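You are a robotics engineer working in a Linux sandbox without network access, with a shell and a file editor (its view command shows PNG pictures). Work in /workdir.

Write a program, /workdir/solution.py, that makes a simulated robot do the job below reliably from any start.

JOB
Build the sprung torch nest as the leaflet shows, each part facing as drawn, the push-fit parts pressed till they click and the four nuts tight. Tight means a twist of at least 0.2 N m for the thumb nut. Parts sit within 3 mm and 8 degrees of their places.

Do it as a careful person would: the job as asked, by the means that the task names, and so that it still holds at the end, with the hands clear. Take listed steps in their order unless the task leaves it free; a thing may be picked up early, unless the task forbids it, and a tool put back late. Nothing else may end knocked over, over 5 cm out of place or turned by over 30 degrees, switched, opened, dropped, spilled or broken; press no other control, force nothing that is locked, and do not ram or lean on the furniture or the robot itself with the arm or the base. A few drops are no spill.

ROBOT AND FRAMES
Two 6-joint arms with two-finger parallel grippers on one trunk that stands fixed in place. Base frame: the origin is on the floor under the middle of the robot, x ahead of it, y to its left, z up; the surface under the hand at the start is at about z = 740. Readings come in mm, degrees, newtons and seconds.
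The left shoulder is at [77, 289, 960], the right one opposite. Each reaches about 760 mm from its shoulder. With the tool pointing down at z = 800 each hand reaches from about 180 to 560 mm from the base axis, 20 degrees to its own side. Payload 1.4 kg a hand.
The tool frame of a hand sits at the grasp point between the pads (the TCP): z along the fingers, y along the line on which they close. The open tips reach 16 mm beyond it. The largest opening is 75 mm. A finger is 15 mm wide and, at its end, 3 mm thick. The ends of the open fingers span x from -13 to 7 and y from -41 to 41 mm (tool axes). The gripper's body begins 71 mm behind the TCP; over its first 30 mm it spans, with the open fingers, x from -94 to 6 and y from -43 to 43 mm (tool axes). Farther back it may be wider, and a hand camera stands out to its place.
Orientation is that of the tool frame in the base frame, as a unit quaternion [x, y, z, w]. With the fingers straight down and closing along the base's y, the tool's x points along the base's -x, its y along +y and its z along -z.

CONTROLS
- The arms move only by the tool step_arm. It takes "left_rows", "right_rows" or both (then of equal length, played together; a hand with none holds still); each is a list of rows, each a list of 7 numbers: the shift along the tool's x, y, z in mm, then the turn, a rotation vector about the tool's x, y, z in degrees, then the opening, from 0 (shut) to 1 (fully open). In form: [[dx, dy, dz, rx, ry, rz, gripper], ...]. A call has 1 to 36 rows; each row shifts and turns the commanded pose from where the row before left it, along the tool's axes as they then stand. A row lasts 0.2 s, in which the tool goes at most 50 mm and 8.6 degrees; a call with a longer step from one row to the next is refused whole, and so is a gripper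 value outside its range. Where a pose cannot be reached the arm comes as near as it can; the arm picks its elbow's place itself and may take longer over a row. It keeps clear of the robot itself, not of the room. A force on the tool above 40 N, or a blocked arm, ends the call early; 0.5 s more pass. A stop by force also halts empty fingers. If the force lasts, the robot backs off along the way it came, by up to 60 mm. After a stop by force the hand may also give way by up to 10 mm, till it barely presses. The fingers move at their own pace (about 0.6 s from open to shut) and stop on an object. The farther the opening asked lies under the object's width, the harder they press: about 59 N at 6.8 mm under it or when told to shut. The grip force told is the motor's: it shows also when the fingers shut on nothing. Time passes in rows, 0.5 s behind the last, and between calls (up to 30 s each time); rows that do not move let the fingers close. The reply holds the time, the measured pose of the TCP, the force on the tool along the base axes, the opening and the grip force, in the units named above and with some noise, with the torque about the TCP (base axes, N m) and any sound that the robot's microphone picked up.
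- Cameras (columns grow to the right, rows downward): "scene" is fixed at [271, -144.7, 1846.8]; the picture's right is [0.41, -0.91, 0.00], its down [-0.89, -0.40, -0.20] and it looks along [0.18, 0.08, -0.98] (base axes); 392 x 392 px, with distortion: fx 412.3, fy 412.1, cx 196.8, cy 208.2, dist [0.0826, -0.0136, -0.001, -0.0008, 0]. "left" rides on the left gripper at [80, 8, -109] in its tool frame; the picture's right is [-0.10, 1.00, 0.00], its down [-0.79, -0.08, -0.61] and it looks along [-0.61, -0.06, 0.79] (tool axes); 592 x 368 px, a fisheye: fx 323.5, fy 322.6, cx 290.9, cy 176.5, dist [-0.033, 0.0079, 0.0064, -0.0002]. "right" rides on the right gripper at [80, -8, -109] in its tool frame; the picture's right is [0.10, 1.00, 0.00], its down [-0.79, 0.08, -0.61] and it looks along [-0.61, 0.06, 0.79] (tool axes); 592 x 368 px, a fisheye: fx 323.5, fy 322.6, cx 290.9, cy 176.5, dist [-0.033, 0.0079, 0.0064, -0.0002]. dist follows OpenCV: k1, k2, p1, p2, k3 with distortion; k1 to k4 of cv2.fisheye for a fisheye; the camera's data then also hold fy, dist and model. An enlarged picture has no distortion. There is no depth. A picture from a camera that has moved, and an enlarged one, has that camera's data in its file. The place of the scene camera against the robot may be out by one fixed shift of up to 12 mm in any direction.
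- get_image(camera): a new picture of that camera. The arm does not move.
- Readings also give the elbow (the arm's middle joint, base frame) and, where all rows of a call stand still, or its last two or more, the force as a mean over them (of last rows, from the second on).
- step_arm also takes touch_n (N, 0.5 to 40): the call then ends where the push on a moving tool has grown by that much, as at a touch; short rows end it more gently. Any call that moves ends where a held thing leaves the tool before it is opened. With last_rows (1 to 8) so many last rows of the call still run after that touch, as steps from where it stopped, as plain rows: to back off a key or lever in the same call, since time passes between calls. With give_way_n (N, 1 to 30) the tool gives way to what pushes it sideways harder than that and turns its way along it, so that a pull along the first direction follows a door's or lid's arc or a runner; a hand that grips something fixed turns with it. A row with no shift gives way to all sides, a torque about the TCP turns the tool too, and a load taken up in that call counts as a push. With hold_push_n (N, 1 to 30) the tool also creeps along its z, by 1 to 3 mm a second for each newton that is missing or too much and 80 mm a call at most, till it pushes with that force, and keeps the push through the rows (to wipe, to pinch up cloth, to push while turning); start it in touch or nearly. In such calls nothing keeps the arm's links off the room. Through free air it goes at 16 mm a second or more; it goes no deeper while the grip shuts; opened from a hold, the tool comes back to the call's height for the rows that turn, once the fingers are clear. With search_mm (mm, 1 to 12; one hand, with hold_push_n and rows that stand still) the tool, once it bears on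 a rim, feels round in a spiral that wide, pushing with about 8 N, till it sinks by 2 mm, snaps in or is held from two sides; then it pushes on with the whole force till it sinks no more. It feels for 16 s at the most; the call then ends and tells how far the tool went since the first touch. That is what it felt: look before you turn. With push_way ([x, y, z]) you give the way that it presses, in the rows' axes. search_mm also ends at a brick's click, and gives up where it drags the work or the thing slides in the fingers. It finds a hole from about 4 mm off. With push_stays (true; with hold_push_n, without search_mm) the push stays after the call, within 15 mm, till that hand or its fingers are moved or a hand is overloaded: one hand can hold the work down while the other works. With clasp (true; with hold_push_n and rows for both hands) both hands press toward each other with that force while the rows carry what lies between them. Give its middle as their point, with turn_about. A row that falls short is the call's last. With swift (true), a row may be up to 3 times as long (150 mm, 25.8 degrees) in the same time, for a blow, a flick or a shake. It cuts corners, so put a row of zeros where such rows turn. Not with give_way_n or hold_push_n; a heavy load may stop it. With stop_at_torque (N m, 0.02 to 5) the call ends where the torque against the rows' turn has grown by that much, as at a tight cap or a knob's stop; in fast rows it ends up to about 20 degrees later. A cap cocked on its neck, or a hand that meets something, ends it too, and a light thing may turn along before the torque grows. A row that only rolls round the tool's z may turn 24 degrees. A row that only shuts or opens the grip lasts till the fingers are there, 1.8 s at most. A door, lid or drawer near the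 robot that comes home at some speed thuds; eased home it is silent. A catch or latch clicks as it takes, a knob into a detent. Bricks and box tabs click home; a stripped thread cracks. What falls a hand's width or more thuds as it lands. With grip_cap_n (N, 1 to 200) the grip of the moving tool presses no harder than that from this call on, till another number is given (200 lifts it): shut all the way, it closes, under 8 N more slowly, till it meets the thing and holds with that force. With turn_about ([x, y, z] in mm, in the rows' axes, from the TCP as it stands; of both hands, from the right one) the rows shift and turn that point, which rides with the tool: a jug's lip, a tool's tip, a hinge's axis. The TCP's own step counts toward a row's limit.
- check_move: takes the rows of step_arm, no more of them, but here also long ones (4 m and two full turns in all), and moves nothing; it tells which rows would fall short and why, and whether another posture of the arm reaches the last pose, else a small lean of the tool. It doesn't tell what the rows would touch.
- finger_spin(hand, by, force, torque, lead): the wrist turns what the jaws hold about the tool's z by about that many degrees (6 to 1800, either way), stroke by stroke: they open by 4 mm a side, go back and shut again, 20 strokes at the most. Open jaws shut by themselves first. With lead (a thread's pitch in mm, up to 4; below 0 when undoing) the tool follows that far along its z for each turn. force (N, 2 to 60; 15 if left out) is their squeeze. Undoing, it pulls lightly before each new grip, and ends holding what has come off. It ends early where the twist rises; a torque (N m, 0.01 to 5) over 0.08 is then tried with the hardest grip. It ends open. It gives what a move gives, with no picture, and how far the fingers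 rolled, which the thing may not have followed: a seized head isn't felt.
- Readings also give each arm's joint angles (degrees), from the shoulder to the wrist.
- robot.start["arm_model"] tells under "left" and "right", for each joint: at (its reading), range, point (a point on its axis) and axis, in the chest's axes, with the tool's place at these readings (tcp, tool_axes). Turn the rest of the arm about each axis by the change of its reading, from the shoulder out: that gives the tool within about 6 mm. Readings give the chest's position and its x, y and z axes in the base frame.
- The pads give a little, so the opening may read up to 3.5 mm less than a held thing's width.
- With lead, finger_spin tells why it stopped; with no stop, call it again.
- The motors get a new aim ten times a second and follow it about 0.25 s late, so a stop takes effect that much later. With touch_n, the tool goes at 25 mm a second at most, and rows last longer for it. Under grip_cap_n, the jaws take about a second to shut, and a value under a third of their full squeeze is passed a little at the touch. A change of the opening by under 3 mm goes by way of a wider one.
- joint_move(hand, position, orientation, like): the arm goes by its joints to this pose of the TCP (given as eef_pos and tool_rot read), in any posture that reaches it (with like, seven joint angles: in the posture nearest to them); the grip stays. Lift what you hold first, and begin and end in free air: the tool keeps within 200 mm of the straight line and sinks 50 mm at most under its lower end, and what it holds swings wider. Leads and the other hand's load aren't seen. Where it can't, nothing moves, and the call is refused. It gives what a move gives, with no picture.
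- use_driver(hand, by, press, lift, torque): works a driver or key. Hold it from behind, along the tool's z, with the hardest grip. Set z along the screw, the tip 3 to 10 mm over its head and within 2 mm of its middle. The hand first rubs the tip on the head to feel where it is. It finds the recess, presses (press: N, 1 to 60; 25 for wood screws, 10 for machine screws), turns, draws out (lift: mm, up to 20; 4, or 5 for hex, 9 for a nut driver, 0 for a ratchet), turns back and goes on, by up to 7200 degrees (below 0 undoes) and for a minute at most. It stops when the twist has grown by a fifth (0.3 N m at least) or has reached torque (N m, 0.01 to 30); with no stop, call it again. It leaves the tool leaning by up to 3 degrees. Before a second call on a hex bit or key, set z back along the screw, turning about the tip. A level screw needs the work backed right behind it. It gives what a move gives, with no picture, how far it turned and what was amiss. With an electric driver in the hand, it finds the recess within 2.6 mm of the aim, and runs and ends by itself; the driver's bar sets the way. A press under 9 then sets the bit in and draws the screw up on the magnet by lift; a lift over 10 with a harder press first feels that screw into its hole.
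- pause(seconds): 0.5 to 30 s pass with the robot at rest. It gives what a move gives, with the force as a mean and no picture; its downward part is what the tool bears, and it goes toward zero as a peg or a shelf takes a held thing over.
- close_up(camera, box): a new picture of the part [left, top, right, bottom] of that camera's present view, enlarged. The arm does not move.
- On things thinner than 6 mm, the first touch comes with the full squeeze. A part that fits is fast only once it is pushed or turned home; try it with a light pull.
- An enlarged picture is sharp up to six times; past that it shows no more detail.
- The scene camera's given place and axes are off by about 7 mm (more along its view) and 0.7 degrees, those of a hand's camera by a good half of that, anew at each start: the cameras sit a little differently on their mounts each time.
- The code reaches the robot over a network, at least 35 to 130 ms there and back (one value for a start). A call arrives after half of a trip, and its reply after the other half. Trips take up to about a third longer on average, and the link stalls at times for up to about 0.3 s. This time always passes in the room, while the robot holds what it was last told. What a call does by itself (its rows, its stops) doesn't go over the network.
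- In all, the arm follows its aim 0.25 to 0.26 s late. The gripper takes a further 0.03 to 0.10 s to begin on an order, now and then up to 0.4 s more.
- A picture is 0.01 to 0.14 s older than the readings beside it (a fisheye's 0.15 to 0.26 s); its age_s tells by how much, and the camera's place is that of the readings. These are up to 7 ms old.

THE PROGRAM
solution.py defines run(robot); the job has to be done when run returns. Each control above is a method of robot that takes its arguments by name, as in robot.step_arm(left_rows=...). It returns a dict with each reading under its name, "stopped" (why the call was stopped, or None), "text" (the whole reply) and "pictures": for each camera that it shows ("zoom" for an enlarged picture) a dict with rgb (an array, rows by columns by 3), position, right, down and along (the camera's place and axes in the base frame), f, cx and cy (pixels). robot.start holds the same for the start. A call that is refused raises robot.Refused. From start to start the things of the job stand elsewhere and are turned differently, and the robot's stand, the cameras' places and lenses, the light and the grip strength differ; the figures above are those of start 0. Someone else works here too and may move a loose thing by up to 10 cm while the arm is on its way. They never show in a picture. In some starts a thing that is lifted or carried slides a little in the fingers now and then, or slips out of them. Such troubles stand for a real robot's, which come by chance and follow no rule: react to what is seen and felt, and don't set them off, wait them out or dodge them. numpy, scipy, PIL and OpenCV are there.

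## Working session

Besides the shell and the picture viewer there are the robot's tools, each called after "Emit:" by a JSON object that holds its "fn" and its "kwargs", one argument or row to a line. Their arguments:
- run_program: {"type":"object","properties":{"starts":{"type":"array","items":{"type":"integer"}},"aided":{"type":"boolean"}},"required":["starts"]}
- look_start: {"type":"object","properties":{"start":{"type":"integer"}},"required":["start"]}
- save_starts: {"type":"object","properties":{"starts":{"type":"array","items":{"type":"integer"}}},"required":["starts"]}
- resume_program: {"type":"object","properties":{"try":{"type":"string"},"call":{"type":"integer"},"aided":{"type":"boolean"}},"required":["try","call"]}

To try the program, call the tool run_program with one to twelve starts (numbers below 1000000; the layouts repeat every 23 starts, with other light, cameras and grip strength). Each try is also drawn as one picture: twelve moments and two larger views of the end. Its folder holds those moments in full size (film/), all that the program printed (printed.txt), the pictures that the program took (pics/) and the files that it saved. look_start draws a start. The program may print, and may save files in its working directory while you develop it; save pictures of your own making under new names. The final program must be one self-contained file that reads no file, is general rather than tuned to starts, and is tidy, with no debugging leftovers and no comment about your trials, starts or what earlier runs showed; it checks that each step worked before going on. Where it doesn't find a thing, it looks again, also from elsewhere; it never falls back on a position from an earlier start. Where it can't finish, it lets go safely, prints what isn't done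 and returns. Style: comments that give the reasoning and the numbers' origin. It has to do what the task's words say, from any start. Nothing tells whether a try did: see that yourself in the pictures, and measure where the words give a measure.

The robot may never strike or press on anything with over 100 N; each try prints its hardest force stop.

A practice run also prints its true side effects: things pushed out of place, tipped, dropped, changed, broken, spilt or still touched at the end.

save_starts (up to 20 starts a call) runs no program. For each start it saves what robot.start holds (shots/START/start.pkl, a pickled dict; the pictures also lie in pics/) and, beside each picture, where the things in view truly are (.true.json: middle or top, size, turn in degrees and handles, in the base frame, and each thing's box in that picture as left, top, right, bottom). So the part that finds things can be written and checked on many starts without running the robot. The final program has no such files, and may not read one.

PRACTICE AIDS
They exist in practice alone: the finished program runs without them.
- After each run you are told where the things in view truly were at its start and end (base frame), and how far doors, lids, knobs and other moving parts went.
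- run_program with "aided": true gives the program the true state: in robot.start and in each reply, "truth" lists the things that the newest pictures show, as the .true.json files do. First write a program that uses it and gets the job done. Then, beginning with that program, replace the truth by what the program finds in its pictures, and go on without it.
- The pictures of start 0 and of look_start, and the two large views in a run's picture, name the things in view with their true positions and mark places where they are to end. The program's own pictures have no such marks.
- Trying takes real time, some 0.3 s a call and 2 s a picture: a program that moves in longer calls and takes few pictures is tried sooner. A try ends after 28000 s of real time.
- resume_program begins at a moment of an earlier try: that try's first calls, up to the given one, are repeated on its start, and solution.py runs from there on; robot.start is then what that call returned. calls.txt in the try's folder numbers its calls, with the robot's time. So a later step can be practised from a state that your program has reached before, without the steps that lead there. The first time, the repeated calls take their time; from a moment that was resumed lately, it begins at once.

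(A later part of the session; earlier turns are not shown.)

```bash
cd /workdir; cat src/80_work.py
```

```text
# ---------------------------------------------------------------- picking and fitting

class Fitting:
    """Brings the part in the hand onto its seat. The fits have about half a millimetre of play, less than
    any one move of these arms is good for, so the hand looks, feels for the mouth and looks again."""

    def __init__(self, job, leg):
        self.job, self.arm, self.end, self.kind = job, leg.arm, leg.end, job.held.kind

    def tool_at(self, height):
        return self.job.belief.base() @ shifted(self.end, UP * height) @ inv(self.job.grip)

    def point(self):
        return (self.arm.tool() @ self.job.grip)[:3, 3]

    def offset(self):
        return inv(self.end) @ inv(self.job.belief.base()) @ self.arm.tool() @ self.job.grip

    def miss(self):
        """How far the part is aside from the mouth, clear above it, and askew."""
        off = self.offset()
        return norm(off[:2, 3]), off[2, 3] - self.kind.depth, math.degrees(norm(unturn(off)))

    def look(self, touching=True):
        job, depth = self.job, self.kind.depth
        _, job.grip = job.eyes.sight(self.arm, apply(self.end, [(0, 0, depth), (0, 0, max(0, depth - 20))]), job.held, job.grip, touching)
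        log('  seen', mmdeg(self.offset()), 'clear', round(self.miss()[1], 1), ['snap'] * self.arm.clicked)  #D
        return self.miss()

    def rests(self, clear):
        """The part lies on the mouth, which tells its distance from the camera better than its size does."""
        arm, job = self.arm, self.job
        ray = unit(self.point() - arm.camera()[:3, 3])
        step = (np.clip(clear, -1.0, 0.0) - clear) * ray[2] / (ray[2] ** 2 + 0.1)
        job.grip = inv(arm.tool()) @ shifted(arm.tool() @ job.grip, step * ray)
        log('  rests', round(step, 1))  #D

    def enter(self):
        arm, depth = self.arm, self.kind.depth
        self.job.go(arm, self.tool_at(depth + 12))
        arm.clicked, last, pecks = False, "hover", 0
        for _ in range(18):
            aside, clear, askew = self.look(last != "hover")
            if last != "hover" and (arm.clicked or aside < 6 and clear < -min(5.5, 0.65 * depth)):
                return
            if last == "peck" and (aside < 1.2 and clear < 2 or aside < 4 and clear < -1.2):    # caught in the chamfer, perhaps
                log('  harder')  #D
                arm.follow(arm.line(shifted(arm.tool(), -UP * min(7, depth + clear)), 1.5), force=-7 * UP)
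                last = "push"
                continue
            if last != "hover" and aside < 8 and clear < 7:
                self.rests(clear)
                aside, clear, askew = self.miss()
            if aside > 7 or askew > 2.2 or not -3 < clear < 16:
                if clear < 4:
                    arm.glide(arm.line(shifted(arm.tool(), UP * (7 - clear)), 3))
                arm.glide(arm.line(self.tool_at(depth + 8), 2))
                last = "hover"
            else:
                log('  peck')  #D
                arm.peck(self.point(), (self.tool_at(depth) @ self.job.grip)[:3, 3], (3, 2, 4)[pecks % 3], 4)
                last, pecks = "peck", pecks + 1
        raise Trouble(f"the {self.kind.name} does not go on")

    def lower(self):
        arm = self.arm
        if not arm.clicked:
            arm.follow(arm.line(self.tool_at(-1), 4 if self.kind.depth > 20 else 2), force=-3 * UP)
            log('  down', mmdeg(self.offset()), arm.reply[arm.side + '_wrist_force'], ['snap'] * arm.clicked)  #D

    def lower_plate(self):
        """The bushes' chamfers take up only 1.5 mm, so the holes are centred on the posts before the plate rests."""
        arm, corners = self.arm, np.c_[POSTS, np.zeros(4)]
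        arm.glide(arm.line(self.tool_at(5), 3))
        for _ in range(5):
            self.look()
            worst = np.linalg.norm((apply(self.offset(), corners) - corners)[:, :2], axis=1).max()
            log('  worst %.1f' % worst)  #D
            if worst < 1.1:
                break
            arm.trim(self.tool_at(4), self.point())
        down = np.linalg.solve(arm.rates(self.point())[:, arm.FINE], -UP)
        arm.creep(np.outer(np.linspace(0, self.offset()[2, 3] + 2, 12), down), np.r_[np.zeros(8), np.linspace(0, arm.weight, 4)])

    def press(self, forces):
        arm = self.arm
        for force in forces:
            try:
                if arm.clicked or not arm.press(self.point(), force):
                    return
            except Stopped:             # the jolt as a part goes home can trip the force limit
                log('  jolt')  #D
            log('  pressed', force, mmdeg(self.offset()), arm.reply[arm.side + '_wrist_force'], ['snap'] * arm.clicked)  #D

    def click(self):
        """Presses till the part clicks. If it doesn't, the fingertips may bear on the socket, so they take hold higher."""
        arm, job = self.arm, self.job
        for again in range(3):
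            if again:
                log('  regrip')  #D
                arm.ease()
                part = arm.tool() @ job.grip
                arm.set_opening(arm.width + 1.5 + 2 * Bench.PLAY_RELEASE)
                arm.glide(arm.line(shifted(arm.tool(), UP * 3), 1))
                arm.set_opening(0)
                job.grip = inv(arm.tool()) @ part
            self.press((7, 11, 15, 19, 23))
            if arm.clicked:
                return


class Job:
    # The nut's twist as read in N m. The joints' friction shows as up to 0.23 of it, so 0.5 leaves more than the 0.2 asked.
    # A weak grip slips before that, but not below FIRM.
    TIGHT, FIRM = 0.5, 0.38

    def __init__(self, robot):
        self.robot, self.belief = robot, Belief()
        self.arms = [Arm(robot, side, self.belief) for side in ("left", "right")]
        self.bench = Bench(self.arms, self.belief)
        self.eyes = Eyes(robot, self.arms, self.bench, self.go)
        self.busy = self.arms[0]            # the arm that moved last
        self.held = self.grip = None        # the thing in that hand, and its pose in the tool's frame

    def go(self, arm, goal, opening=None):
        """Takes one hand to goal over the things on the bench, once the other is out of the way."""
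        for other in self.arms:
            if other is not arm and norm(other.tool()[:3, 3] - parking(other.side)[:3, 3]) > 40:
                self.busy = other
                other.glide(self.bench.route(other, parking(other.side), other.opening))
        self.busy, opening = arm, arm.opening if opening is None else opening
        path = self.bench.route(arm, goal, arm.width if self.held else max(opening, arm.width), self.held, self.grip)
        arm.glide(path, opening)

    def approach(self, thing, seat):
        """Looks at a thing from above the grasp that the plan gives, till plan and picture agree."""
        kind, bench = thing.kind, self.bench
        if kind is TUBE and not self.eyes.inspect(thing):
            raise Missing("the tube or its slot is not to be seen")
        for _ in range(4):
            leg = bench.plan(thing, seat)
            arm, before, known = leg.arm, thing.T, thing.looked_at
            log('leg', kind.name, arm.side, 'last' if leg.last else leg.end[:2, 3], describe(arm, thing.T @ leg.grasp), describe(arm, (self.belief.base() if leg.last else np.eye(4)) @ leg.end @ leg.grasp))  #D
            hover = leg.above(thing, bench.HOVER + (0 if known else 8), 8)
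            if arm.miss(hover) > 16:
                self.go(arm, hover, min(arm.FULL, leg.opening + 14))
            # From so near, the tube may have only white walls behind it; it has just been measured anyway.
            if not self.eyes.locate(arm, thing) and kind is not TUBE:
                raise Missing(f"the {kind.name} is not where it was seen")
            moved = inv(before) @ thing.T
            if norm(moved[:3, 3]) < 10 and abs(yaw_of(moved)) < 15 and (known or not kind.faced):
                break
        return leg

    def pick(self, thing, leg):
        arm, kind, goal = leg.arm, thing.kind, leg.above(thing, 0, 0)
        self.busy = arm
        arm.glide(arm.line(leg.above(thing, 12, 7), 8), leg.opening)
        arm.glide(arm.line(goal, 3))
        log('  at grasp', mmdeg(inv(goal) @ arm.tool()), (arm.tool() - goal)[:3, 3])  #D
        if arm.miss(goal) > 2.2:
            arm.glide(arm.line(leg.above(thing, 4, 5), 4))
            arm.glide(arm.line(goal, 1.5))
            log('  at grasp', mmdeg(inv(goal) @ arm.tool()), (arm.tool() - goal)[:3, 3])  #D
        if kind is PLATE:               # its socket's wall is only 6 mm high, so the tips go right down beside it
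            arm.follow(arm.line(shifted(goal, -3 * UP), 1), force=-2 * UP)
            log('  at grasp', mmdeg(inv(goal) @ arm.tool()), (arm.tool() - goal)[:3, 3])  #D
        arm.grasp(leg.width, kind.name)
        self.held, self.grip = thing, inv(arm.tool()) @ thing.T @ pose(yaw=leg.skew)
        self.grip[1, 3] = inv(leg.grasp)[1, 3]          # the pads have centred it
        if kind is PLATE:
            arm.weight, arm.burden = PLATE_WEIGHT, self.grip[:3, 3]
            arm.ease()

    def release(self, T, fitted=False):
        arm, thing, self.held = self.busy, self.held, None
        thing.fitted, thing.T, arm.weight = fitted, T, 0.0
        arm.ease()
        arm.set_opening(arm.FULL if thing.kind is TUBE else arm.width + 1.5 + 2 * self.bench.PLAY_RELEASE)

    def put_down(self, end):
        arm, thing = self.busy, self.held
        self.go(arm, shifted(end @ inv(self.grip), UP * 14))
        grip = self.eyes.in_hand(arm, thing, self.grip)
        self.grip = self.grip if grip is None else grip
        arm.follow(arm.line(shifted(end @ inv(self.grip), -UP * 4), 3), force=-(3 + arm.weight) * UP)
        T = arm.tool() @ self.grip
        log('  put down', mmdeg(inv(end) @ T))  #D
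        self.release(pose(T[:3, 3], yaw=yaw_of(T)))

    def fit(self, leg, seat):
        arm, thing, kind, fitting = leg.arm, self.held, self.held.kind, Fitting(self, leg)
        fitting.enter()
        if kind is PLATE:
            fitting.lower_plate()
        else:
            fitting.lower()
        if kind.clicks:
            fitting.click()
        elif kind is BUSH:              # it pushes the plate into line as it goes in
            fitting.press((7, 11, 14))
        log('  SEATED', kind.name, mmdeg(fitting.offset()), ['snap'] * arm.clicked)  #D
        self.release(seat.copy(), fitted=True)
        arm.glide(arm.line(shifted(arm.tool(), UP * 14), 7), arm.opening + 8)
        self.check(arm, thing)

    def check(self, arm, thing):
        """Makes sure that a part which has just been let go is home. If not, it counts as loose again."""
        kind, seat, clicked = thing.kind, thing.T, arm.clicked
        off = self.eyes.examine(arm, thing)
        if clicked and kind is TUBE:    # its boss doesn't set its facing, as the sockets do for the boxes
            thing.T, thing.fitted = self.bench.where(thing), False
            turned = yaw_of(inv(self.belief.base()) @ thing.T) if self.eyes.inspect(thing) else 0
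            log('  turned', turned)  #D
            if abs(turned) > 6:
                raise Trouble(f"the tube's slot is {turned:.0f} degrees off the front")
            thing.T, thing.fitted = seat, True
        if clicked:
            return
        if off is None:
            self.bench.things.remove(thing)
            raise Missing(f"the {kind.name} is not on its seat")
        # A push fit that looks home without a click is taken out and pressed in once more.
        if off[2, 3] > 2.5 or kind.clicks and not thing.retaken:
            thing.T, thing.fitted, thing.retaken = self.bench.where(thing) @ pose(off[:3, 3]), False, True
            raise Trouble(f"the {kind.name} stands {off[2, 3]:.1f} mm above its seat" + kind.clicks * " and has not clicked")

    def screw(self, nut):
        """Runs a nut down and tightens it. Few posts are in reach of an upright hand, so the wrist's own
        spin won't do: the leaning hand swings round the post instead."""
        arm, tilt, headings = self.bench.plan_strokes(nut)
        opening, span, firm = NUT.widths[0] + 2 * self.bench.PLAY_TURN, headings[0] - headings[-1], 0

        def tools():
            return np.array([self.bench.where(nut) @ grasp(3.5, h, tilt) for h in headings])

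        def twist():
            lever = (arm.tool() - self.bench.where(nut))[:3, 3] / 1000
            return arm.reply[arm.side + "_moment"][2] + np.cross(lever, arm.reply[arm.side + "_wrist_force"])[2]

        def measure():
            off = self.eyes.examine(arm, nut)
            if off is None:
                self.bench.things.remove(nut)
                raise Missing("the thumb nut is not on its post")
            nut.T[2, 3] += off[2, 3]

        log('strokes', arm.side, tilt, headings[0], headings[-1])  #D
        self.go(arm, shifted(tools()[0], UP * 16), opening)
        for stroke in range(int(4500 / span)):          # six turns bring it down
            if stroke % 4 == 0:
                measure()
                arm.glide(arm.line(tools()[0], 3))
            arm.grasp(NUT.widths[0], NUT.name)
            # Within a turn of the bush, the twist is read every 15 degrees.
            path, most, near = arm.joints(tools()), 0.0, nut.T[2, 3] < NUT_HOME + 1.3
            for part in np.array_split(path[1:], len(path) // 2 if near else 1):
                arm.follow(part, force=-2 * UP)
                most = max(most, twist())
                log('  twist %.2f' % twist(), stroke, round(nut.T[2, 3], 1), arm.width, arm.reply[arm.side + '_wrist_force'], arm.reply[arm.side + '_moment'])  #D
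                if most > self.TIGHT:
                    break
            arm.ease()
            arm.set_opening(opening)
            nut.T[2, 3] = max(NUT_HOME, nut.T[2, 3] - PITCH * span / 360)
            firm = firm + 1 if most > self.FIRM else 0
            if most > self.TIGHT or firm == 3:
                break
            arm.glide(arm.joints(tools())[-2::-1])
        else:
            raise Trouble("the thumb nut does not come tight")
        arm.glide(arm.line(shifted(arm.tool(), UP * 16), 8))
        measure()
        if nut.T[2, 3] > NUT_HOME + 1.5:
            raise Trouble("the thumb nut is stiff before it meets its bush")
        nut.tight = True

    def carry(self, thing, seat):
        leg = self.approach(thing, seat)
        self.pick(thing, leg)
        if leg.last:
            self.fit(leg, seat)
        else:
            self.put_down(leg.end)

    def done(self, kind, seat):
        thing = self.bench.seated(kind, seat)
        return thing is not None and (thing.tight or kind is not NUT)

    def install(self, kind, seat):
        """Fits one part, in as many carries as it takes. After any trouble it is taken anew."""
        for _ in range(10):
            thing, loose = self.bench.seated(kind, seat), self.bench.loose(kind)
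            try:
                if thing:
                    self.screw(thing)
                elif loose:
                    self.carry(min(loose, key=lambda t: norm((t.T - self.belief.base() @ seat)[:3, 3])), seat)
                else:
                    raise Missing(f"no {kind.name} is to be seen")
            except Trouble as trouble:
                print(f"Trouble with the {kind.name}: {trouble}")
                if STATE.get('strict'): raise  #D
                self.recover(search=isinstance(trouble, Missing))
            if self.done(kind, seat):
                return
        raise Trouble(f"ten tries did not fit the {kind.name}")

    def clear_hand(self):
        """Empties the busy hand without dropping anything, and lifts it. True if it had lost its part."""
        arm, thing = self.busy, self.held
        arm.ease()
        lost = thing is not None and arm.width < 0.6 * np.nanmin(thing.kind.widths)
        if lost:
            self.bench.things.remove(thing)
            self.held, arm.weight = None, 0.0
        elif thing:
            self.put_down(self.bench.refuge(arm, thing, self.grip))
        elif arm.opening == 0:
            arm.set_opening(arm.width + 1.5 + 2 * self.bench.PLAY_RELEASE)
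        self.go(arm, parking(arm.side))
        return lost

    def recover(self, search):
        for _ in range(3):
            try:
                if self.clear_hand() or search:
                    search = True
                    self.eyes.survey_again()
                return
            except Trouble as trouble:
                print(f"Trouble while clearing up: {trouble}")

    def left_to_do(self):
        return [kind.name for kind in LEAFLET for seat in kind.seats if not self.done(kind, seat)]
```

```bash
cd /workdir; cat src/60_world.py src/50_arm.py
```

```text
# ---------------------------------------------------------------- the bench, and plans to move things on it

class Thing:
    """A part. Its pose T is in the room's frame while it is loose, and in the base's once it is fitted."""

    def __init__(self, kind, T):
        self.kind, self.T, self.fitted = kind, T, False
        self.looked_at = False          # till then its place is rough and its facing unknown
        self.retaken = self.tight = False


class Leg:
    """One carry: the arm, its pose in the part's frame, the part's width and the opening to approach it with, the turn
    that the closing fingers give the part, and its pose at the end, in the base's frame if this is the last."""

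    def __init__(self, arm, grasp, width, play, skew, end, last):
        self.arm, self.grasp, self.width, self.skew, self.end, self.last = arm, grasp, width, skew, end, last
        self.opening = min(arm.FULL, width + 2 * play)

    def above(self, thing, up, back):
        """The tool's pose so far above the grasp, and so far back toward the camera's side."""
        T = thing.T @ pose(yaw=self.skew) @ self.grasp
        return shifted(T, up * UP + back * unit(T[:3, 0] * [1, 1, 0]))


def parking(side):
    """High beside the shoulder, where a resting hand is out of the other's way."""
    return pose((300, 270 if side == "left" else -270, 990), attitude(0, 8))


def excess(x, scale):
    return (np.maximum(x, 0) / scale) ** 2


class Bench:
    PLAY_OPEN, PLAY_RELEASE = 6.0, 3.5      # mm between a pad and the part, before a grasp and after it
    PLAY_TURN = 8.0                         # the same while the open hand swings back round a nut
    SPOTS = np.array([(x, y, TABLE) for x in range(300, 580, 25) for y in range(-350, 351, 25)], float)
    HOVER = 22.0                            # mm above a grasp from where the part is looked at

    def __init__(self, arms, belief):
        self.arms, self.belief = arms, belief
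        self.things, self.strangers = [], []
        self.fence = None

    def where(self, thing):
        return self.belief.base() @ thing.T if thing.fitted else thing.T

    def loose(self, kind):
        return [t for t in self.things if t.kind is kind and not t.fitted]

    def seated(self, kind, seat):
        return next((t for t in self.things if t.kind is kind and t.fitted and norm(t.T[:2, 3] - seat[:2, 3]) < 9), None)

    def nest(self):
        """The base's shape, with the plate once the four bushes have centred that."""
        return NEST if sum(t.kind is BUSH and t.fitted for t in self.things) == 4 else BASE

    def standing(self, skip=None):
        """Shape and pose of everything on the bench."""
        nest = self.nest()
        return [(nest, self.belief.base())] + [(t.kind.shape, self.where(t)) for t in self.things + self.strangers
                                               if t is not skip and not (t.kind is PLATE and nest is NEST)]

    def fence_in(self):
        """Walls and other people's things lie outside the outline of the kit and the shoulders."""
        P = [arm.links.foot[:2] for arm in self.arms]
        for shape, T in [(BASE, self.belief.base())] + [(t.kind.shape, self.where(t)) for t in self.things]:
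            P += list(apply(T, np.vstack(shape.skins)[::5])[:, :2])
        self.fence = ConvexHull(np.array(P)).equations.astype(np.float32)

    def beyond(self, P):
        return (P[..., :2] @ self.fence[:, :2].T + self.fence[:, 2]).max(-1)

    def gaps(self, P, skip=None, far=30.0):
        """Each point's distance from the bench and from what stands on it, up to far. Things count as
        solid down to the bench, so the way straight up from a free place is free too."""
        flat = P.reshape(-1, 3)
        gap = np.minimum(flat[:, 2] - TABLE, far)
        for shape, T in self.standing(skip):
            prisms = np.array(shape.prisms)
            extent = (np.hypot(np.abs(prisms[:, 0]) + prisms[:, 2], np.abs(prisms[:, 1]) + prisms[:, 3]) + prisms[:, 4]).max() + far
            near = np.flatnonzero(flat[:, 2] < T[2, 3] + prisms[:, 5].max() + far)
            near = near[(np.abs(flat[near, :2] - T[:2, 3]) < extent).all(1)]
            X, Y, Z = apply(inv(T), flat[near]).T
            for x, y, hx, hy, r, top in prisms:
                aside = np.hypot(np.maximum(np.abs(X - x) - hx, 0), np.maximum(np.abs(Y - y) - hy, 0)) - r
                gap[near] = np.minimum(gap[near], np.hypot(np.maximum(aside, 0), np.maximum(Z - top, 0)))
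        return gap.reshape(P.shape[:-1])

    def strain(self, arm, poses):
        """A cost for each tool pose from the arm's posture alone; infinite where it can't be taken."""
        q = arm.joints(poses)
        room, angles = Links.room(q), np.degrees(q)
        # A straight elbow places poorly, and the calibration holds best with the wrist near its middle.
        cost = 1.5 * excess(12 - room, 12) + 3 * excess(50 - angles[..., 2], 40)
        cost += excess(np.abs(angles[..., 4]), 70) + excess(np.abs(angles[..., 5]), 150)
        other = parking("right" if arm.side == "left" else "left")[:2, 3]
        for point in ((0, 0, 0, 1), (80, 0, -109, 1), (-44, 0, -240, 1)):      # TCP, camera, wrist
            p = poses @ np.array(point)
            room = np.minimum(room, np.minimum(p[..., 0] - 185, np.linalg.norm(p[..., :2] - other, axis=-1) - 170))
        return np.where(room > 0, cost, np.inf)

    def crowding(self, poses, opening, skip):
        """A cost for each of a list of tool poses from how near the hand comes to things."""
        points = hand_points(opening)
        P = points @ poses[:, :3, :3].transpose(0, 2, 1).astype(np.float32) + poses[:, None, :3, 3].astype(np.float32)
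        # The fingertips are placed to a millimetre or two, the rest of the hand is known less well.
        need = np.minimum(10, 0.06 * np.linalg.norm(points - PINCH, axis=1))
        gaps = self.gaps(P, skip, 18)
        spare = (gaps - need).min(1)
        cost = 2 * excess(7 - spare, 7) + 4 * excess(-spare, 2) + excess(self.beyond(P[:, ::7]).max(1) - 15, 12)
        return np.where((gaps - 0.3 * need).min(1) > 0, cost, np.inf)

    def options(self, kind, T, rise, wanted=True, play=None, skip=None):
        """The cost of every wanted grasp [arm, tilt, heading] of a part at T, from which the hand also has
        to rise by so much. With play, the hand's room among the things counts too."""
        poses = T @ kind.grasps
        high = poses.copy()
        high[..., 2, 3] += rise
        cost = np.array([np.maximum(self.strain(arm, poses), self.strain(arm, high)) for arm in self.arms])
        cost = np.where(wanted, cost + excess(TILTS - 25, 30)[:, None] + excess(10 - TILTS, 20)[:, None], np.inf)
        widths = np.where(np.isnan(kind.widths), np.nanmin(kind.widths), kind.widths)
        for width in np.unique(widths) if play else ():
            pick = np.isfinite(cost).any(0) & (widths == width)
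            if pick.any():
                cost[:, pick] += self.crowding(poses[pick], min(Arm.FULL, width + 2 * play), skip)
        return cost

    def plan(self, thing, seat):
        """The next carry that brings a loose thing to its seat: straight there if one grasp suits both
        ends well, else to a free spot where it can be taken anew, turned or by the other arm."""
        kind, free = thing.kind, not (thing.kind.faced and thing.looked_at)
        allowed = np.isfinite(kind.widths) | free
        # Where the arm can't square up to a far box, the closing fingers turn the box to suit them.
        for skew in (0,) if kind.round or free else (0, 12, -12, 24, -24, 35, -35):
            play = self.PLAY_OPEN + kind.radius * math.sin(math.radians(abs(skew))) * (kind is not PLATE) / 2
            take = self.options(kind, thing.T @ pose(yaw=skew), self.HOVER, allowed, play, thing)
            if take.min() < 9:
                break
        if kind in (PLATE, SENSOR):     # their lengthwise grasps are the less sure
            take = take + 3 * (HEADINGS % 180 == 0) * (not free)
        give = self.options(kind, self.belief.base() @ seat, kind.depth + 15, allowed & (TILTS[:, None] < 60), self.PLAY_RELEASE, thing)
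        direct = take + (give.min(2, keepdims=True) if free else give)
        a, t, h = np.unravel_index(direct.argmin(), direct.shape)
        twist = HEADINGS[give[a, t].argmin()] - HEADINGS[h] if free else 0
        cost, choice = direct.min(), (a, t, h, seat @ pose(yaw=twist), True)
        detour = 3.0                    # a second grasp costs time and is one more chance of a slip
        if np.isfinite(take.min()) and cost > take.min() + give.min() + detour:
            staged, first = self.stage(thing, take, give, free)
            if staged + detour < cost:
                cost, choice = staged, first
        if not np.isfinite(cost):
            raise Trouble(f"no hand can bring the {kind.name} to its place")
        a, t, h, end, last = choice
        return Leg(self.arms[a], kind.grasps[t, h], kind.widths[h] if np.isfinite(kind.widths[h]) else np.nanmax(kind.widths), play, skew, end, last)

    def stage(self, thing, take, give, free):
        """The best carry to a free spot, with the cost of both carries."""
        kind = thing.kind
        ends = [c.min(2, keepdims=True) + 0 * HEADINGS if free else c for c in (take, give)]

        def both_legs(there):
            return (ends[0] + there).min() + (ends[1] + there).min()

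        spots = []
        for p, room in zip(self.SPOTS, self.elbow_room(self.SPOTS, thing)):
            if room > min(kind.radius, 50) + 12:
                there = self.options(kind, pose(p), self.HOVER)
                cramped = excess(kind.radius + 60 - room, 40) + norm(p - thing.T[:3, 3]) / 1000
                spots += [(both_legs(np.roll(there, -k, 2)) + cramped, cramped, p, k) for k in range(1 if free else len(HEADINGS))]
        best, tried = (np.inf, None), 0
        for rough, cramped, p, k in sorted(spots, key=lambda s: s[0]):
            if rough >= best[0] or tried >= (25 if best[1] else 150):
                break
            T = pose(p, yaw=HEADINGS[k])
            if self.elbow_room(apply(T, kind.shape.edges[::12, :3]), thing).min() < 12:
                continue
            tried += 1
            there = self.options(kind, T, self.HOVER, np.isfinite(ends).any(0), self.PLAY_OPEN, thing)
            if both_legs(there) + cramped < best[0]:
                a, t, h = np.unravel_index((ends[0] + there).argmin(), there.shape)
                first = take[a, t].argmin() if free else h
                best = both_legs(there) + cramped, (a, t, first, T @ pose(yaw=HEADINGS[h] - HEADINGS[first]), False)
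        return best

    def refuge(self, arm, thing, grip):
        """A free spot where the arm can set down the thing that it holds so."""
        ends = np.array([pose(p, yaw=yaw) for p in self.SPOTS[self.elbow_room(self.SPOTS, thing) > thing.kind.radius + 12] for yaw in HEADINGS])
        if len(ends):
            tools = ends @ inv(grip)
            cost = self.strain(arm, tools) + np.linalg.norm(tools[:, :3, 3] - arm.tool()[:3, 3], axis=1) / 300
            good = np.argsort(cost)[:150]
            cost = cost[good] + self.crowding(tools[good], arm.width + 2 * self.PLAY_OPEN, thing)
            if np.isfinite(cost.min()):
                return ends[good[cost.argmin()]]
        raise Trouble(f"there is no room to put down the {thing.kind.name}")

    def plan_strokes(self, nut):
        """The arm, the tilt and the headings, running clockwise, of the best stroke to turn a nut with."""
        top = self.where(nut)
        cost = np.maximum(*(self.options(NUT, shifted(top, -UP * down), 25, TILTS[:, None] <= 53, self.PLAY_TURN, nut) for down in (0, 10)))
        best = (np.inf, None)
        for n in range(4, 16):
            windows = np.array([np.roll(cost, -k, 2) for k in range(n)])
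            # Short strokes mean many new grips.
            score = windows.mean(0) + 0.3 * windows.max(0) + 50 / (n - 1)
            if score.min() < best[0]:
                a, t, h = np.unravel_index(score.argmin(), score.shape)
                best = score.min(), (self.arms[a], TILTS[t], HEADINGS[h] + np.linspace(10 * (n - 1), 0, 1 + math.ceil(10 * (n - 1) / 7.5)))
        if best[1] is None:
            raise Trouble("no hand has room to turn the thumb nut")
        return best[1]

    def viewpoints(self, P):
        """Arms and tool poses, best first, that look at a point from above with the fingers well short of it."""
        turns = np.array([pose(R=attitude(h, t)) for h in HEADINGS for t in TILTS[:8]])
        found = []
        for arm, distance in itertools.product(self.arms, (240, 290, 350)):
            poses, mount = turns.copy(), arm.mount()
            poses[:, :3, 3] = P - turns[:, :3, :3] @ (mount[:3, 3] + distance * mount[:3, 2])
            cost = self.strain(arm, poses) + distance / 60 + 2 * excess(turns[:, 2, 2] + 0.97, 0.1)
            good = np.argsort(cost)[:12]
            cost = cost[good] + self.crowding(poses[good], arm.FULL, None)
            found += [(c, arm, T) for c, T in zip(cost, poses[good]) if np.isfinite(c)]
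        views = []
        for _, arm, T in sorted(found, key=lambda view: view[0]):
            if all(norm(T[:3, 3] - other[:3, 3]) > 70 for _, other in views):
                views.append((arm, T))
        return views

    def elbow_room(self, P, skip):
        """How far each point lies, seen from above, from the other things and inside the fence."""
        room = -self.beyond(P) + 15
        for shape, T in self.standing(skip):
            X, Y, _ = apply(inv(T), P).T
            for x, y, hx, hy, r, _ in shape.prisms:
                room = np.minimum(room, np.hypot(np.maximum(np.abs(X - x) - hx, 0), np.maximum(np.abs(Y - y) - hy, 0)) - r)
        return room

    def route(self, arm, goal, opening, held=None, grip=None):
        """Joints, one set a row, that take the hand up, across at the lowest clear height and down to goal."""
        points = hand_points(opening)
        if held:
            r, steps = held.kind.radius, np.linspace(-1, 1, 3 + int(held.kind.radius / 5))
            disc = [(r * x, r * y, z) for x in steps for y in steps for z in (0, held.kind.height) if math.hypot(x, y) <= 1]
            points = np.vstack([points, apply(grip, disc)])
        start, last = arm.tool(), arm.joints(goal[None])[0]
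        if Links.room(last) < -2:
            raise Trouble(f"a pose is out of the {arm.side} arm's reach")
        for z in np.arange(min(start[2, 3], goal[2, 3]), TABLE + 330, 15):
            tops = [shifted(T, UP * max(0, z - T[2, 3])) for T in (start, goal)]
            a, b = np.clip(arm.joints(np.array(tops)), Links.LOW, Links.HIGH)
            way = max(norm(tops[1][:3, 3] - tops[0][:3, 3]), 330 * np.abs(b - a).max())
            poses = np.array([arm.tool(q) for q in np.linspace(a, b, 2 + int(way / 12))])
            # The arm cuts corners and sags on the way: it needs up to 20 mm more room between the ends.
            ends = np.minimum(np.arange(len(poses)), np.arange(len(poses))[::-1])
            if self.fence is None or (self.gaps(np.array([apply(T, points) for T in poses]), held).min(1) >= np.minimum(20, 4 + 5 * ends)).all():
                break
        up = np.clip(arm.line(tops[0], 18), Links.LOW - 0.05, Links.HIGH + 0.05) if tops[0][2, 3] > start[2, 3] + 1 else np.zeros((0, 6))
        down = np.clip(arm.line(goal, 18, tops[1]), Links.LOW - 0.05, Links.HIGH + 0.05) if tops[1][2, 3] > goal[2, 3] + 1 else last[None]
        s = np.linspace(0, 1, 3 + int(way / (18 if arm.weight else 32)))[1:, None]
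        return np.vstack([up, a + (b - a) * (s + s * s * (3 - 2 * s)) / 2, down])
# ---------------------------------------------------------------- driving a soft arm

class Trouble(Exception):
    """A step did not work out; the message says what was seen or felt."""


class Missing(Trouble):
    """A thing is not where it was seen."""


class Stopped(Trouble):
    """The robot ended a move early."""


def blend(A, B, s):
    """The pose at the share s of the straight way from A to B."""
    return pose(A[:3, 3] + s * (B[:3, 3] - A[:3, 3]), A[:3, :3] @ turn(s * unturn(inv(A) @ B)))


class Arm(Limb):
    """Each joint is a spring behind dry friction: it trails its command by a fixed angle in the
    way that it last moved, and bends under load. The commands make up for both."""
    DRAG = np.radians([0.25, 0.8, 0.5, 0.35, 0.3, 0.25])    # command less reading in slow free moves
    LEAST = np.radians([0.025, 0.03, 0.04, 0.06, 0.08, 0.15])   # turns that shift the tool by 0.25 mm
    JITTER = np.r_[[0.55] * 3, np.radians([0.1] * 3)]        # scatter of where a call ends
    STIFF = np.array([80e3, 80e3, 80e3, 10e3, 10e3, 10e3])  # N mm a radian, from pressing on the bench
    FINE = [1, 3, 4]                                        # shoulder and wrist; the elbow moves in jerks of 4 mm
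    FULL = 75.0                                             # the largest opening

    def __init__(self, robot, side, belief):
        super().__init__(side, robot.start, belief)
        self.robot, self.reply = robot, robot.start
        self.aim, self.way = self.q.copy(), np.zeros(6)
        self.trail = np.r_[np.zeros(6), self.DRAG]          # each joint's bias and drag, as learnt so far
        self.doubt = np.diag(np.r_[np.radians([0.15] * 6), 0.3 * self.DRAG] ** 2)
        self.opening = self.width = min(self.FULL, robot.start[side + "_gripper_width"])
        self.bend = np.zeros(6)                             # the part of the command that bears a load
        self.weight, self.burden = 0.0, np.zeros(3)         # of a heavy part, in N, and its place in the tool's frame
        self.clicked = False

    def sag(self, q):
        """How far the part in the hand bends each joint."""
        if not self.weight:
            return np.zeros(6)
        T, J = self.links.chain(q)
        return J.T @ np.r_[UP, np.cross(T[:3, :3] @ self.burden, UP)] * self.weight / self.STIFF

    def take(self, reply):
        q = self.links.solve(self.read_pose(reply))
        self.belief.fade(self, norm(q - self.q))
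        self.reply, self.q, self.width = reply, q, reply[self.side + "_gripper_width"]

    def listen(self, reply):
        """A push fit snaps as it goes home, and pops if it comes out again."""
        for line in reply["text"].splitlines():
            if line.startswith("heard:"):
                log('  ' + line)  #D
                self.clicked = ("snap" in line or "click" in line or self.clicked) and not line.endswith("pop")
        return reply

    def send(self, aims, openings, **options):
        """Plays joint commands, one a row; a step beyond a row's 50 mm or 8.6 degrees is split."""
        rows, ends = [], []
        A = self.links.chain(self.aim)[0]
        for aim, opening in zip(aims, openings):
            start, step = ends[-1] if ends else self.aim, six(inv(A) @ self.links.chain(aim)[0])
            parts = math.ceil(max(norm(step[:3]) / 46, math.degrees(norm(step[3:])) / 8, 1e-9))
            for k in range(1, parts + 1):
                ends.append(start + (aim - start) * k / parts)
                B = self.links.chain(ends[-1])[0]
                step, A = six(inv(A) @ B), B
                rows.append([*step[:3].tolist(), *np.degrees(step[3:]).tolist(), min(1.0, float(opening) / self.FULL)])
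        for i in range(0, len(rows), 36):
            reply = self.robot.step_arm(**{self.side + "_rows": rows[i:i + 36]}, **options)
            self.aim, self.opening = ends[i:i + 36][-1], rows[i:i + 36][-1][6] * self.FULL
            self.take(reply)
            self.listen(reply)
            if reply["stopped"]:
                self.aim, self.bend = self.q.copy(), np.zeros(6)
                raise Stopped(reply["stopped"])
            if "out of reach" in reply["text"]:
                # The command stays where the arm got to, which only the reading tells.
                self.aim, self.bend = self.q + self.trail[:6] + self.way * self.trail[6:], np.zeros(6)
                raise Trouble(f"the {self.side} arm fell short")

    def commands(self, path, force=(0, 0, 0), torque=(0, 0, 0), start=None):
        """Commands that lead the joints along a path, while the tool comes to exert a force and torque."""
        aims, last, aim = [], (self.q if start is None else start).copy(), self.aim - self.bend
        bend, before = self.links.chain(path[-1])[1].T @ np.r_[force, torque] / self.STIFF, self.bend - self.sag(last)
        for k, q in enumerate(path, 1):
            goes = np.abs(q - last) > self.LEAST
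            self.way = np.where(goes, np.sign(q - last), self.way)
            aim = np.where(goes, q + self.trail[:6] + self.way * self.trail[6:], aim)
            last = np.where(goes, q, last)
            aims.append(aim + self.sag(q) + before + (bend - before) * k / len(path))
        self.bend = bend + self.sag(path[-1])
        return aims

    def follow(self, path, opening=None, **load):
        """Moves through joint readings, one a row, while pressing on something."""
        aims = self.commands(path, **load)
        self.send(aims, [self.opening if opening is None else opening] * len(aims))

    def glide(self, path, opening=None):
        """The same in free air, where the joints' trailing is learnt anew. They are left in the middle
        of their friction, so that none of them lets go later."""
        before, aims = self.q, self.commands(path)
        aims += [aims[-1], aims[-1], path[-1] + self.trail[:6] + self.bend]
        self.send(aims, [self.opening if opening is None else opening] * len(aims))
        self.learn_trail(aims[-2] - self.bend, before, np.vstack([before, path])[-5:][0])
        self.way = np.zeros(6)

    def learn_trail(self, aim, before, recent):
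        """A Kalman step from the joints that were sliding when the move ended."""
        self.doubt[:6, :6] += np.diag((0.2 * self.DRAG) ** 2) * min(1, 0.1 + norm(self.q - before))
        slid = (self.q - recent) * self.way > 3 * self.LEAST
        H = np.c_[np.eye(6), np.diag(self.way)][slid]
        spread = np.linalg.pinv(self.links.chain(self.q)[1])[slid] * self.JITTER
        noise = spread @ spread.T + np.diag((0.15 * self.DRAG[slid]) ** 2)
        gain = self.doubt @ H.T @ np.linalg.inv(H @ self.doubt @ H.T + noise)
        self.trail += gain @ ((aim - self.q)[slid] - H @ self.trail)
        self.doubt -= gain @ H @ self.doubt

    def trim(self, goal, P):
        """A small, exact move toward goal, as far as it goes without the elbow. The place of the point P and
        the turn about the vertical count most: a lean of 1 degree weighs as much as 0.7 mm."""
        T, use = self.tool(), [0, 1, 3, 4, 5]
        J = np.vstack([self.rates(P), self.links.chain(self.q)[1][3:]])[:, use]
        weights = np.array([1, 1, 0.6, 40, 40, 90])
        q = self.q.copy()
        q[use] += np.linalg.lstsq(J * weights[:, None], weights * np.r_[apply(goal @ inv(T), P) - P, unturn(goal @ inv(T))], rcond=None)[0]
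        self.glide(np.array([q]))

    def creep(self, turns, forces):
        """Turns only the fine joints, from where they stand, while pressing down with these forces.
        A joint that has been still for three rows rests in the middle of its friction."""
        steps = np.zeros((len(turns), 6))
        steps[:, self.FINE] = turns
        moves = np.sign(np.diff(steps, axis=0, prepend=0))
        for k in (1, 2):
            moves[1:] = np.where(moves[1:] == 0, moves[:-1], moves[1:])
        bends = self.sag(self.q) - np.outer(forces, self.links.chain(self.q)[1][2] / self.STIFF)
        self.way, self.bend = moves[-1], bends[-1]
        self.send(self.q + steps + self.trail[:6] + moves * self.trail[6:] + bends, [self.opening] * len(steps))

    def peck(self, P, mouth, sway, force):
        """Sets the point P down just short of mouth, wipes it outward with about 1 N and a sway to
        both sides, so that it drops in where it passes the mouth, and presses it on with force."""
        rates, out = self.rates(P)[:, self.FINE], unit((P - self.links.foot) * [1, 1, 0])
        down = np.array([-1 / rates[2, 0], 0, 0])           # a millimetre of the shoulder's arc
        land = np.linalg.solve(rates, mouth - 1.5 * out - P)
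        clear = min(land[0] / down[0], P[2] - mouth[2])
        lift = max(5, 4 - clear) if clear < 2.5 else 0
        aimed, borne = land * [0, 1, 1] - lift * down, land + 4 * down
        turns = [*np.linspace(0 * down, -lift * down, 4)[[1, 2, 3, 3] if lift else []]]
        turns += [*np.linspace(-lift * down, aimed, 3)[[1, 2, 2]], *np.linspace(aimed, borne, 3 + int((borne - aimed)[0] / down[0] / 2.2))[1:]]
        k = np.arange(1, 29)[:, None]
        wipe = out * 3 * np.minimum(k / 20, 1) + np.cross(UP, out) * sway * np.sin(k * math.pi / 4) - UP * np.maximum(k / 28, (k - 18) / 2.5)
        turns += [*(borne + np.linalg.solve(rates, wipe.T).T)]
        self.creep(turns, force * np.clip(np.arange(-len(turns), 0) / 7 + 1.2, 0, 1))

    def press(self, P, force):
        """Presses the point P down, a little along the fingers, which spares the soft wrist.
        False, with nothing done, if a joint would bend by over 8 degrees: at 10 the robot calls it blocked."""
        way = unit(0.6 * self.tool()[:3, 2] - UP)
        arm = P - self.tool()[:3, 3]
        if np.abs(self.rates(P).T @ way * force / self.STIFF).max() > math.radians(8):
            return False
        self.follow([self.q] * 4, force=force * way, torque=np.cross(arm, force * way))
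        return True

    def rates(self, P):
        """How a point of the room that rides with the tool moves with each joint, mm a radian."""
        J = self.links.chain(self.q)[1]
        return J[:3] + np.cross(J[3:].T, P - self.tool()[:3, 3]).T

    def line(self, goal, pace, start=None):
        """Joints along the straight way of the tool to goal, pace mm a row."""
        start = self.tool() if start is None else start
        step = six(inv(start) @ goal)
        n = math.ceil(max(norm(step[:3]), 300 * norm(step[3:]), 1e-9) / pace)
        return self.joints(np.array([blend(start, goal, k / n) for k in range(1, n + 1)]))

    def miss(self, goal):
        """How far the tool is from goal, with half a finger's length of leverage on its turn."""
        step = six(inv(self.tool()) @ goal)
        return norm(step[:3]) + 30 * norm(step[3:])

    def set_opening(self, opening):
        self.send([self.aim], [opening])

    def grasp(self, width, name):
        """Shuts the fingers on something so wide; the pads give by about 1.5 mm."""
        self.set_opening(0)
        log('  width', self.width, width)  #D
        if abs(self.width + 1.5 - width) > 3.5:
            raise Missing(f"the fingers closed on {self.width:.0f} mm, not on the {name}")

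    def ease(self):
        """Takes the load off the joints where they stand, so that the hand won't jump when it lets go."""
        self.bend, self.way = self.sag(self.q), np.zeros(6)
        self.send([self.q + self.trail[:6] + self.bend], [self.opening])
```

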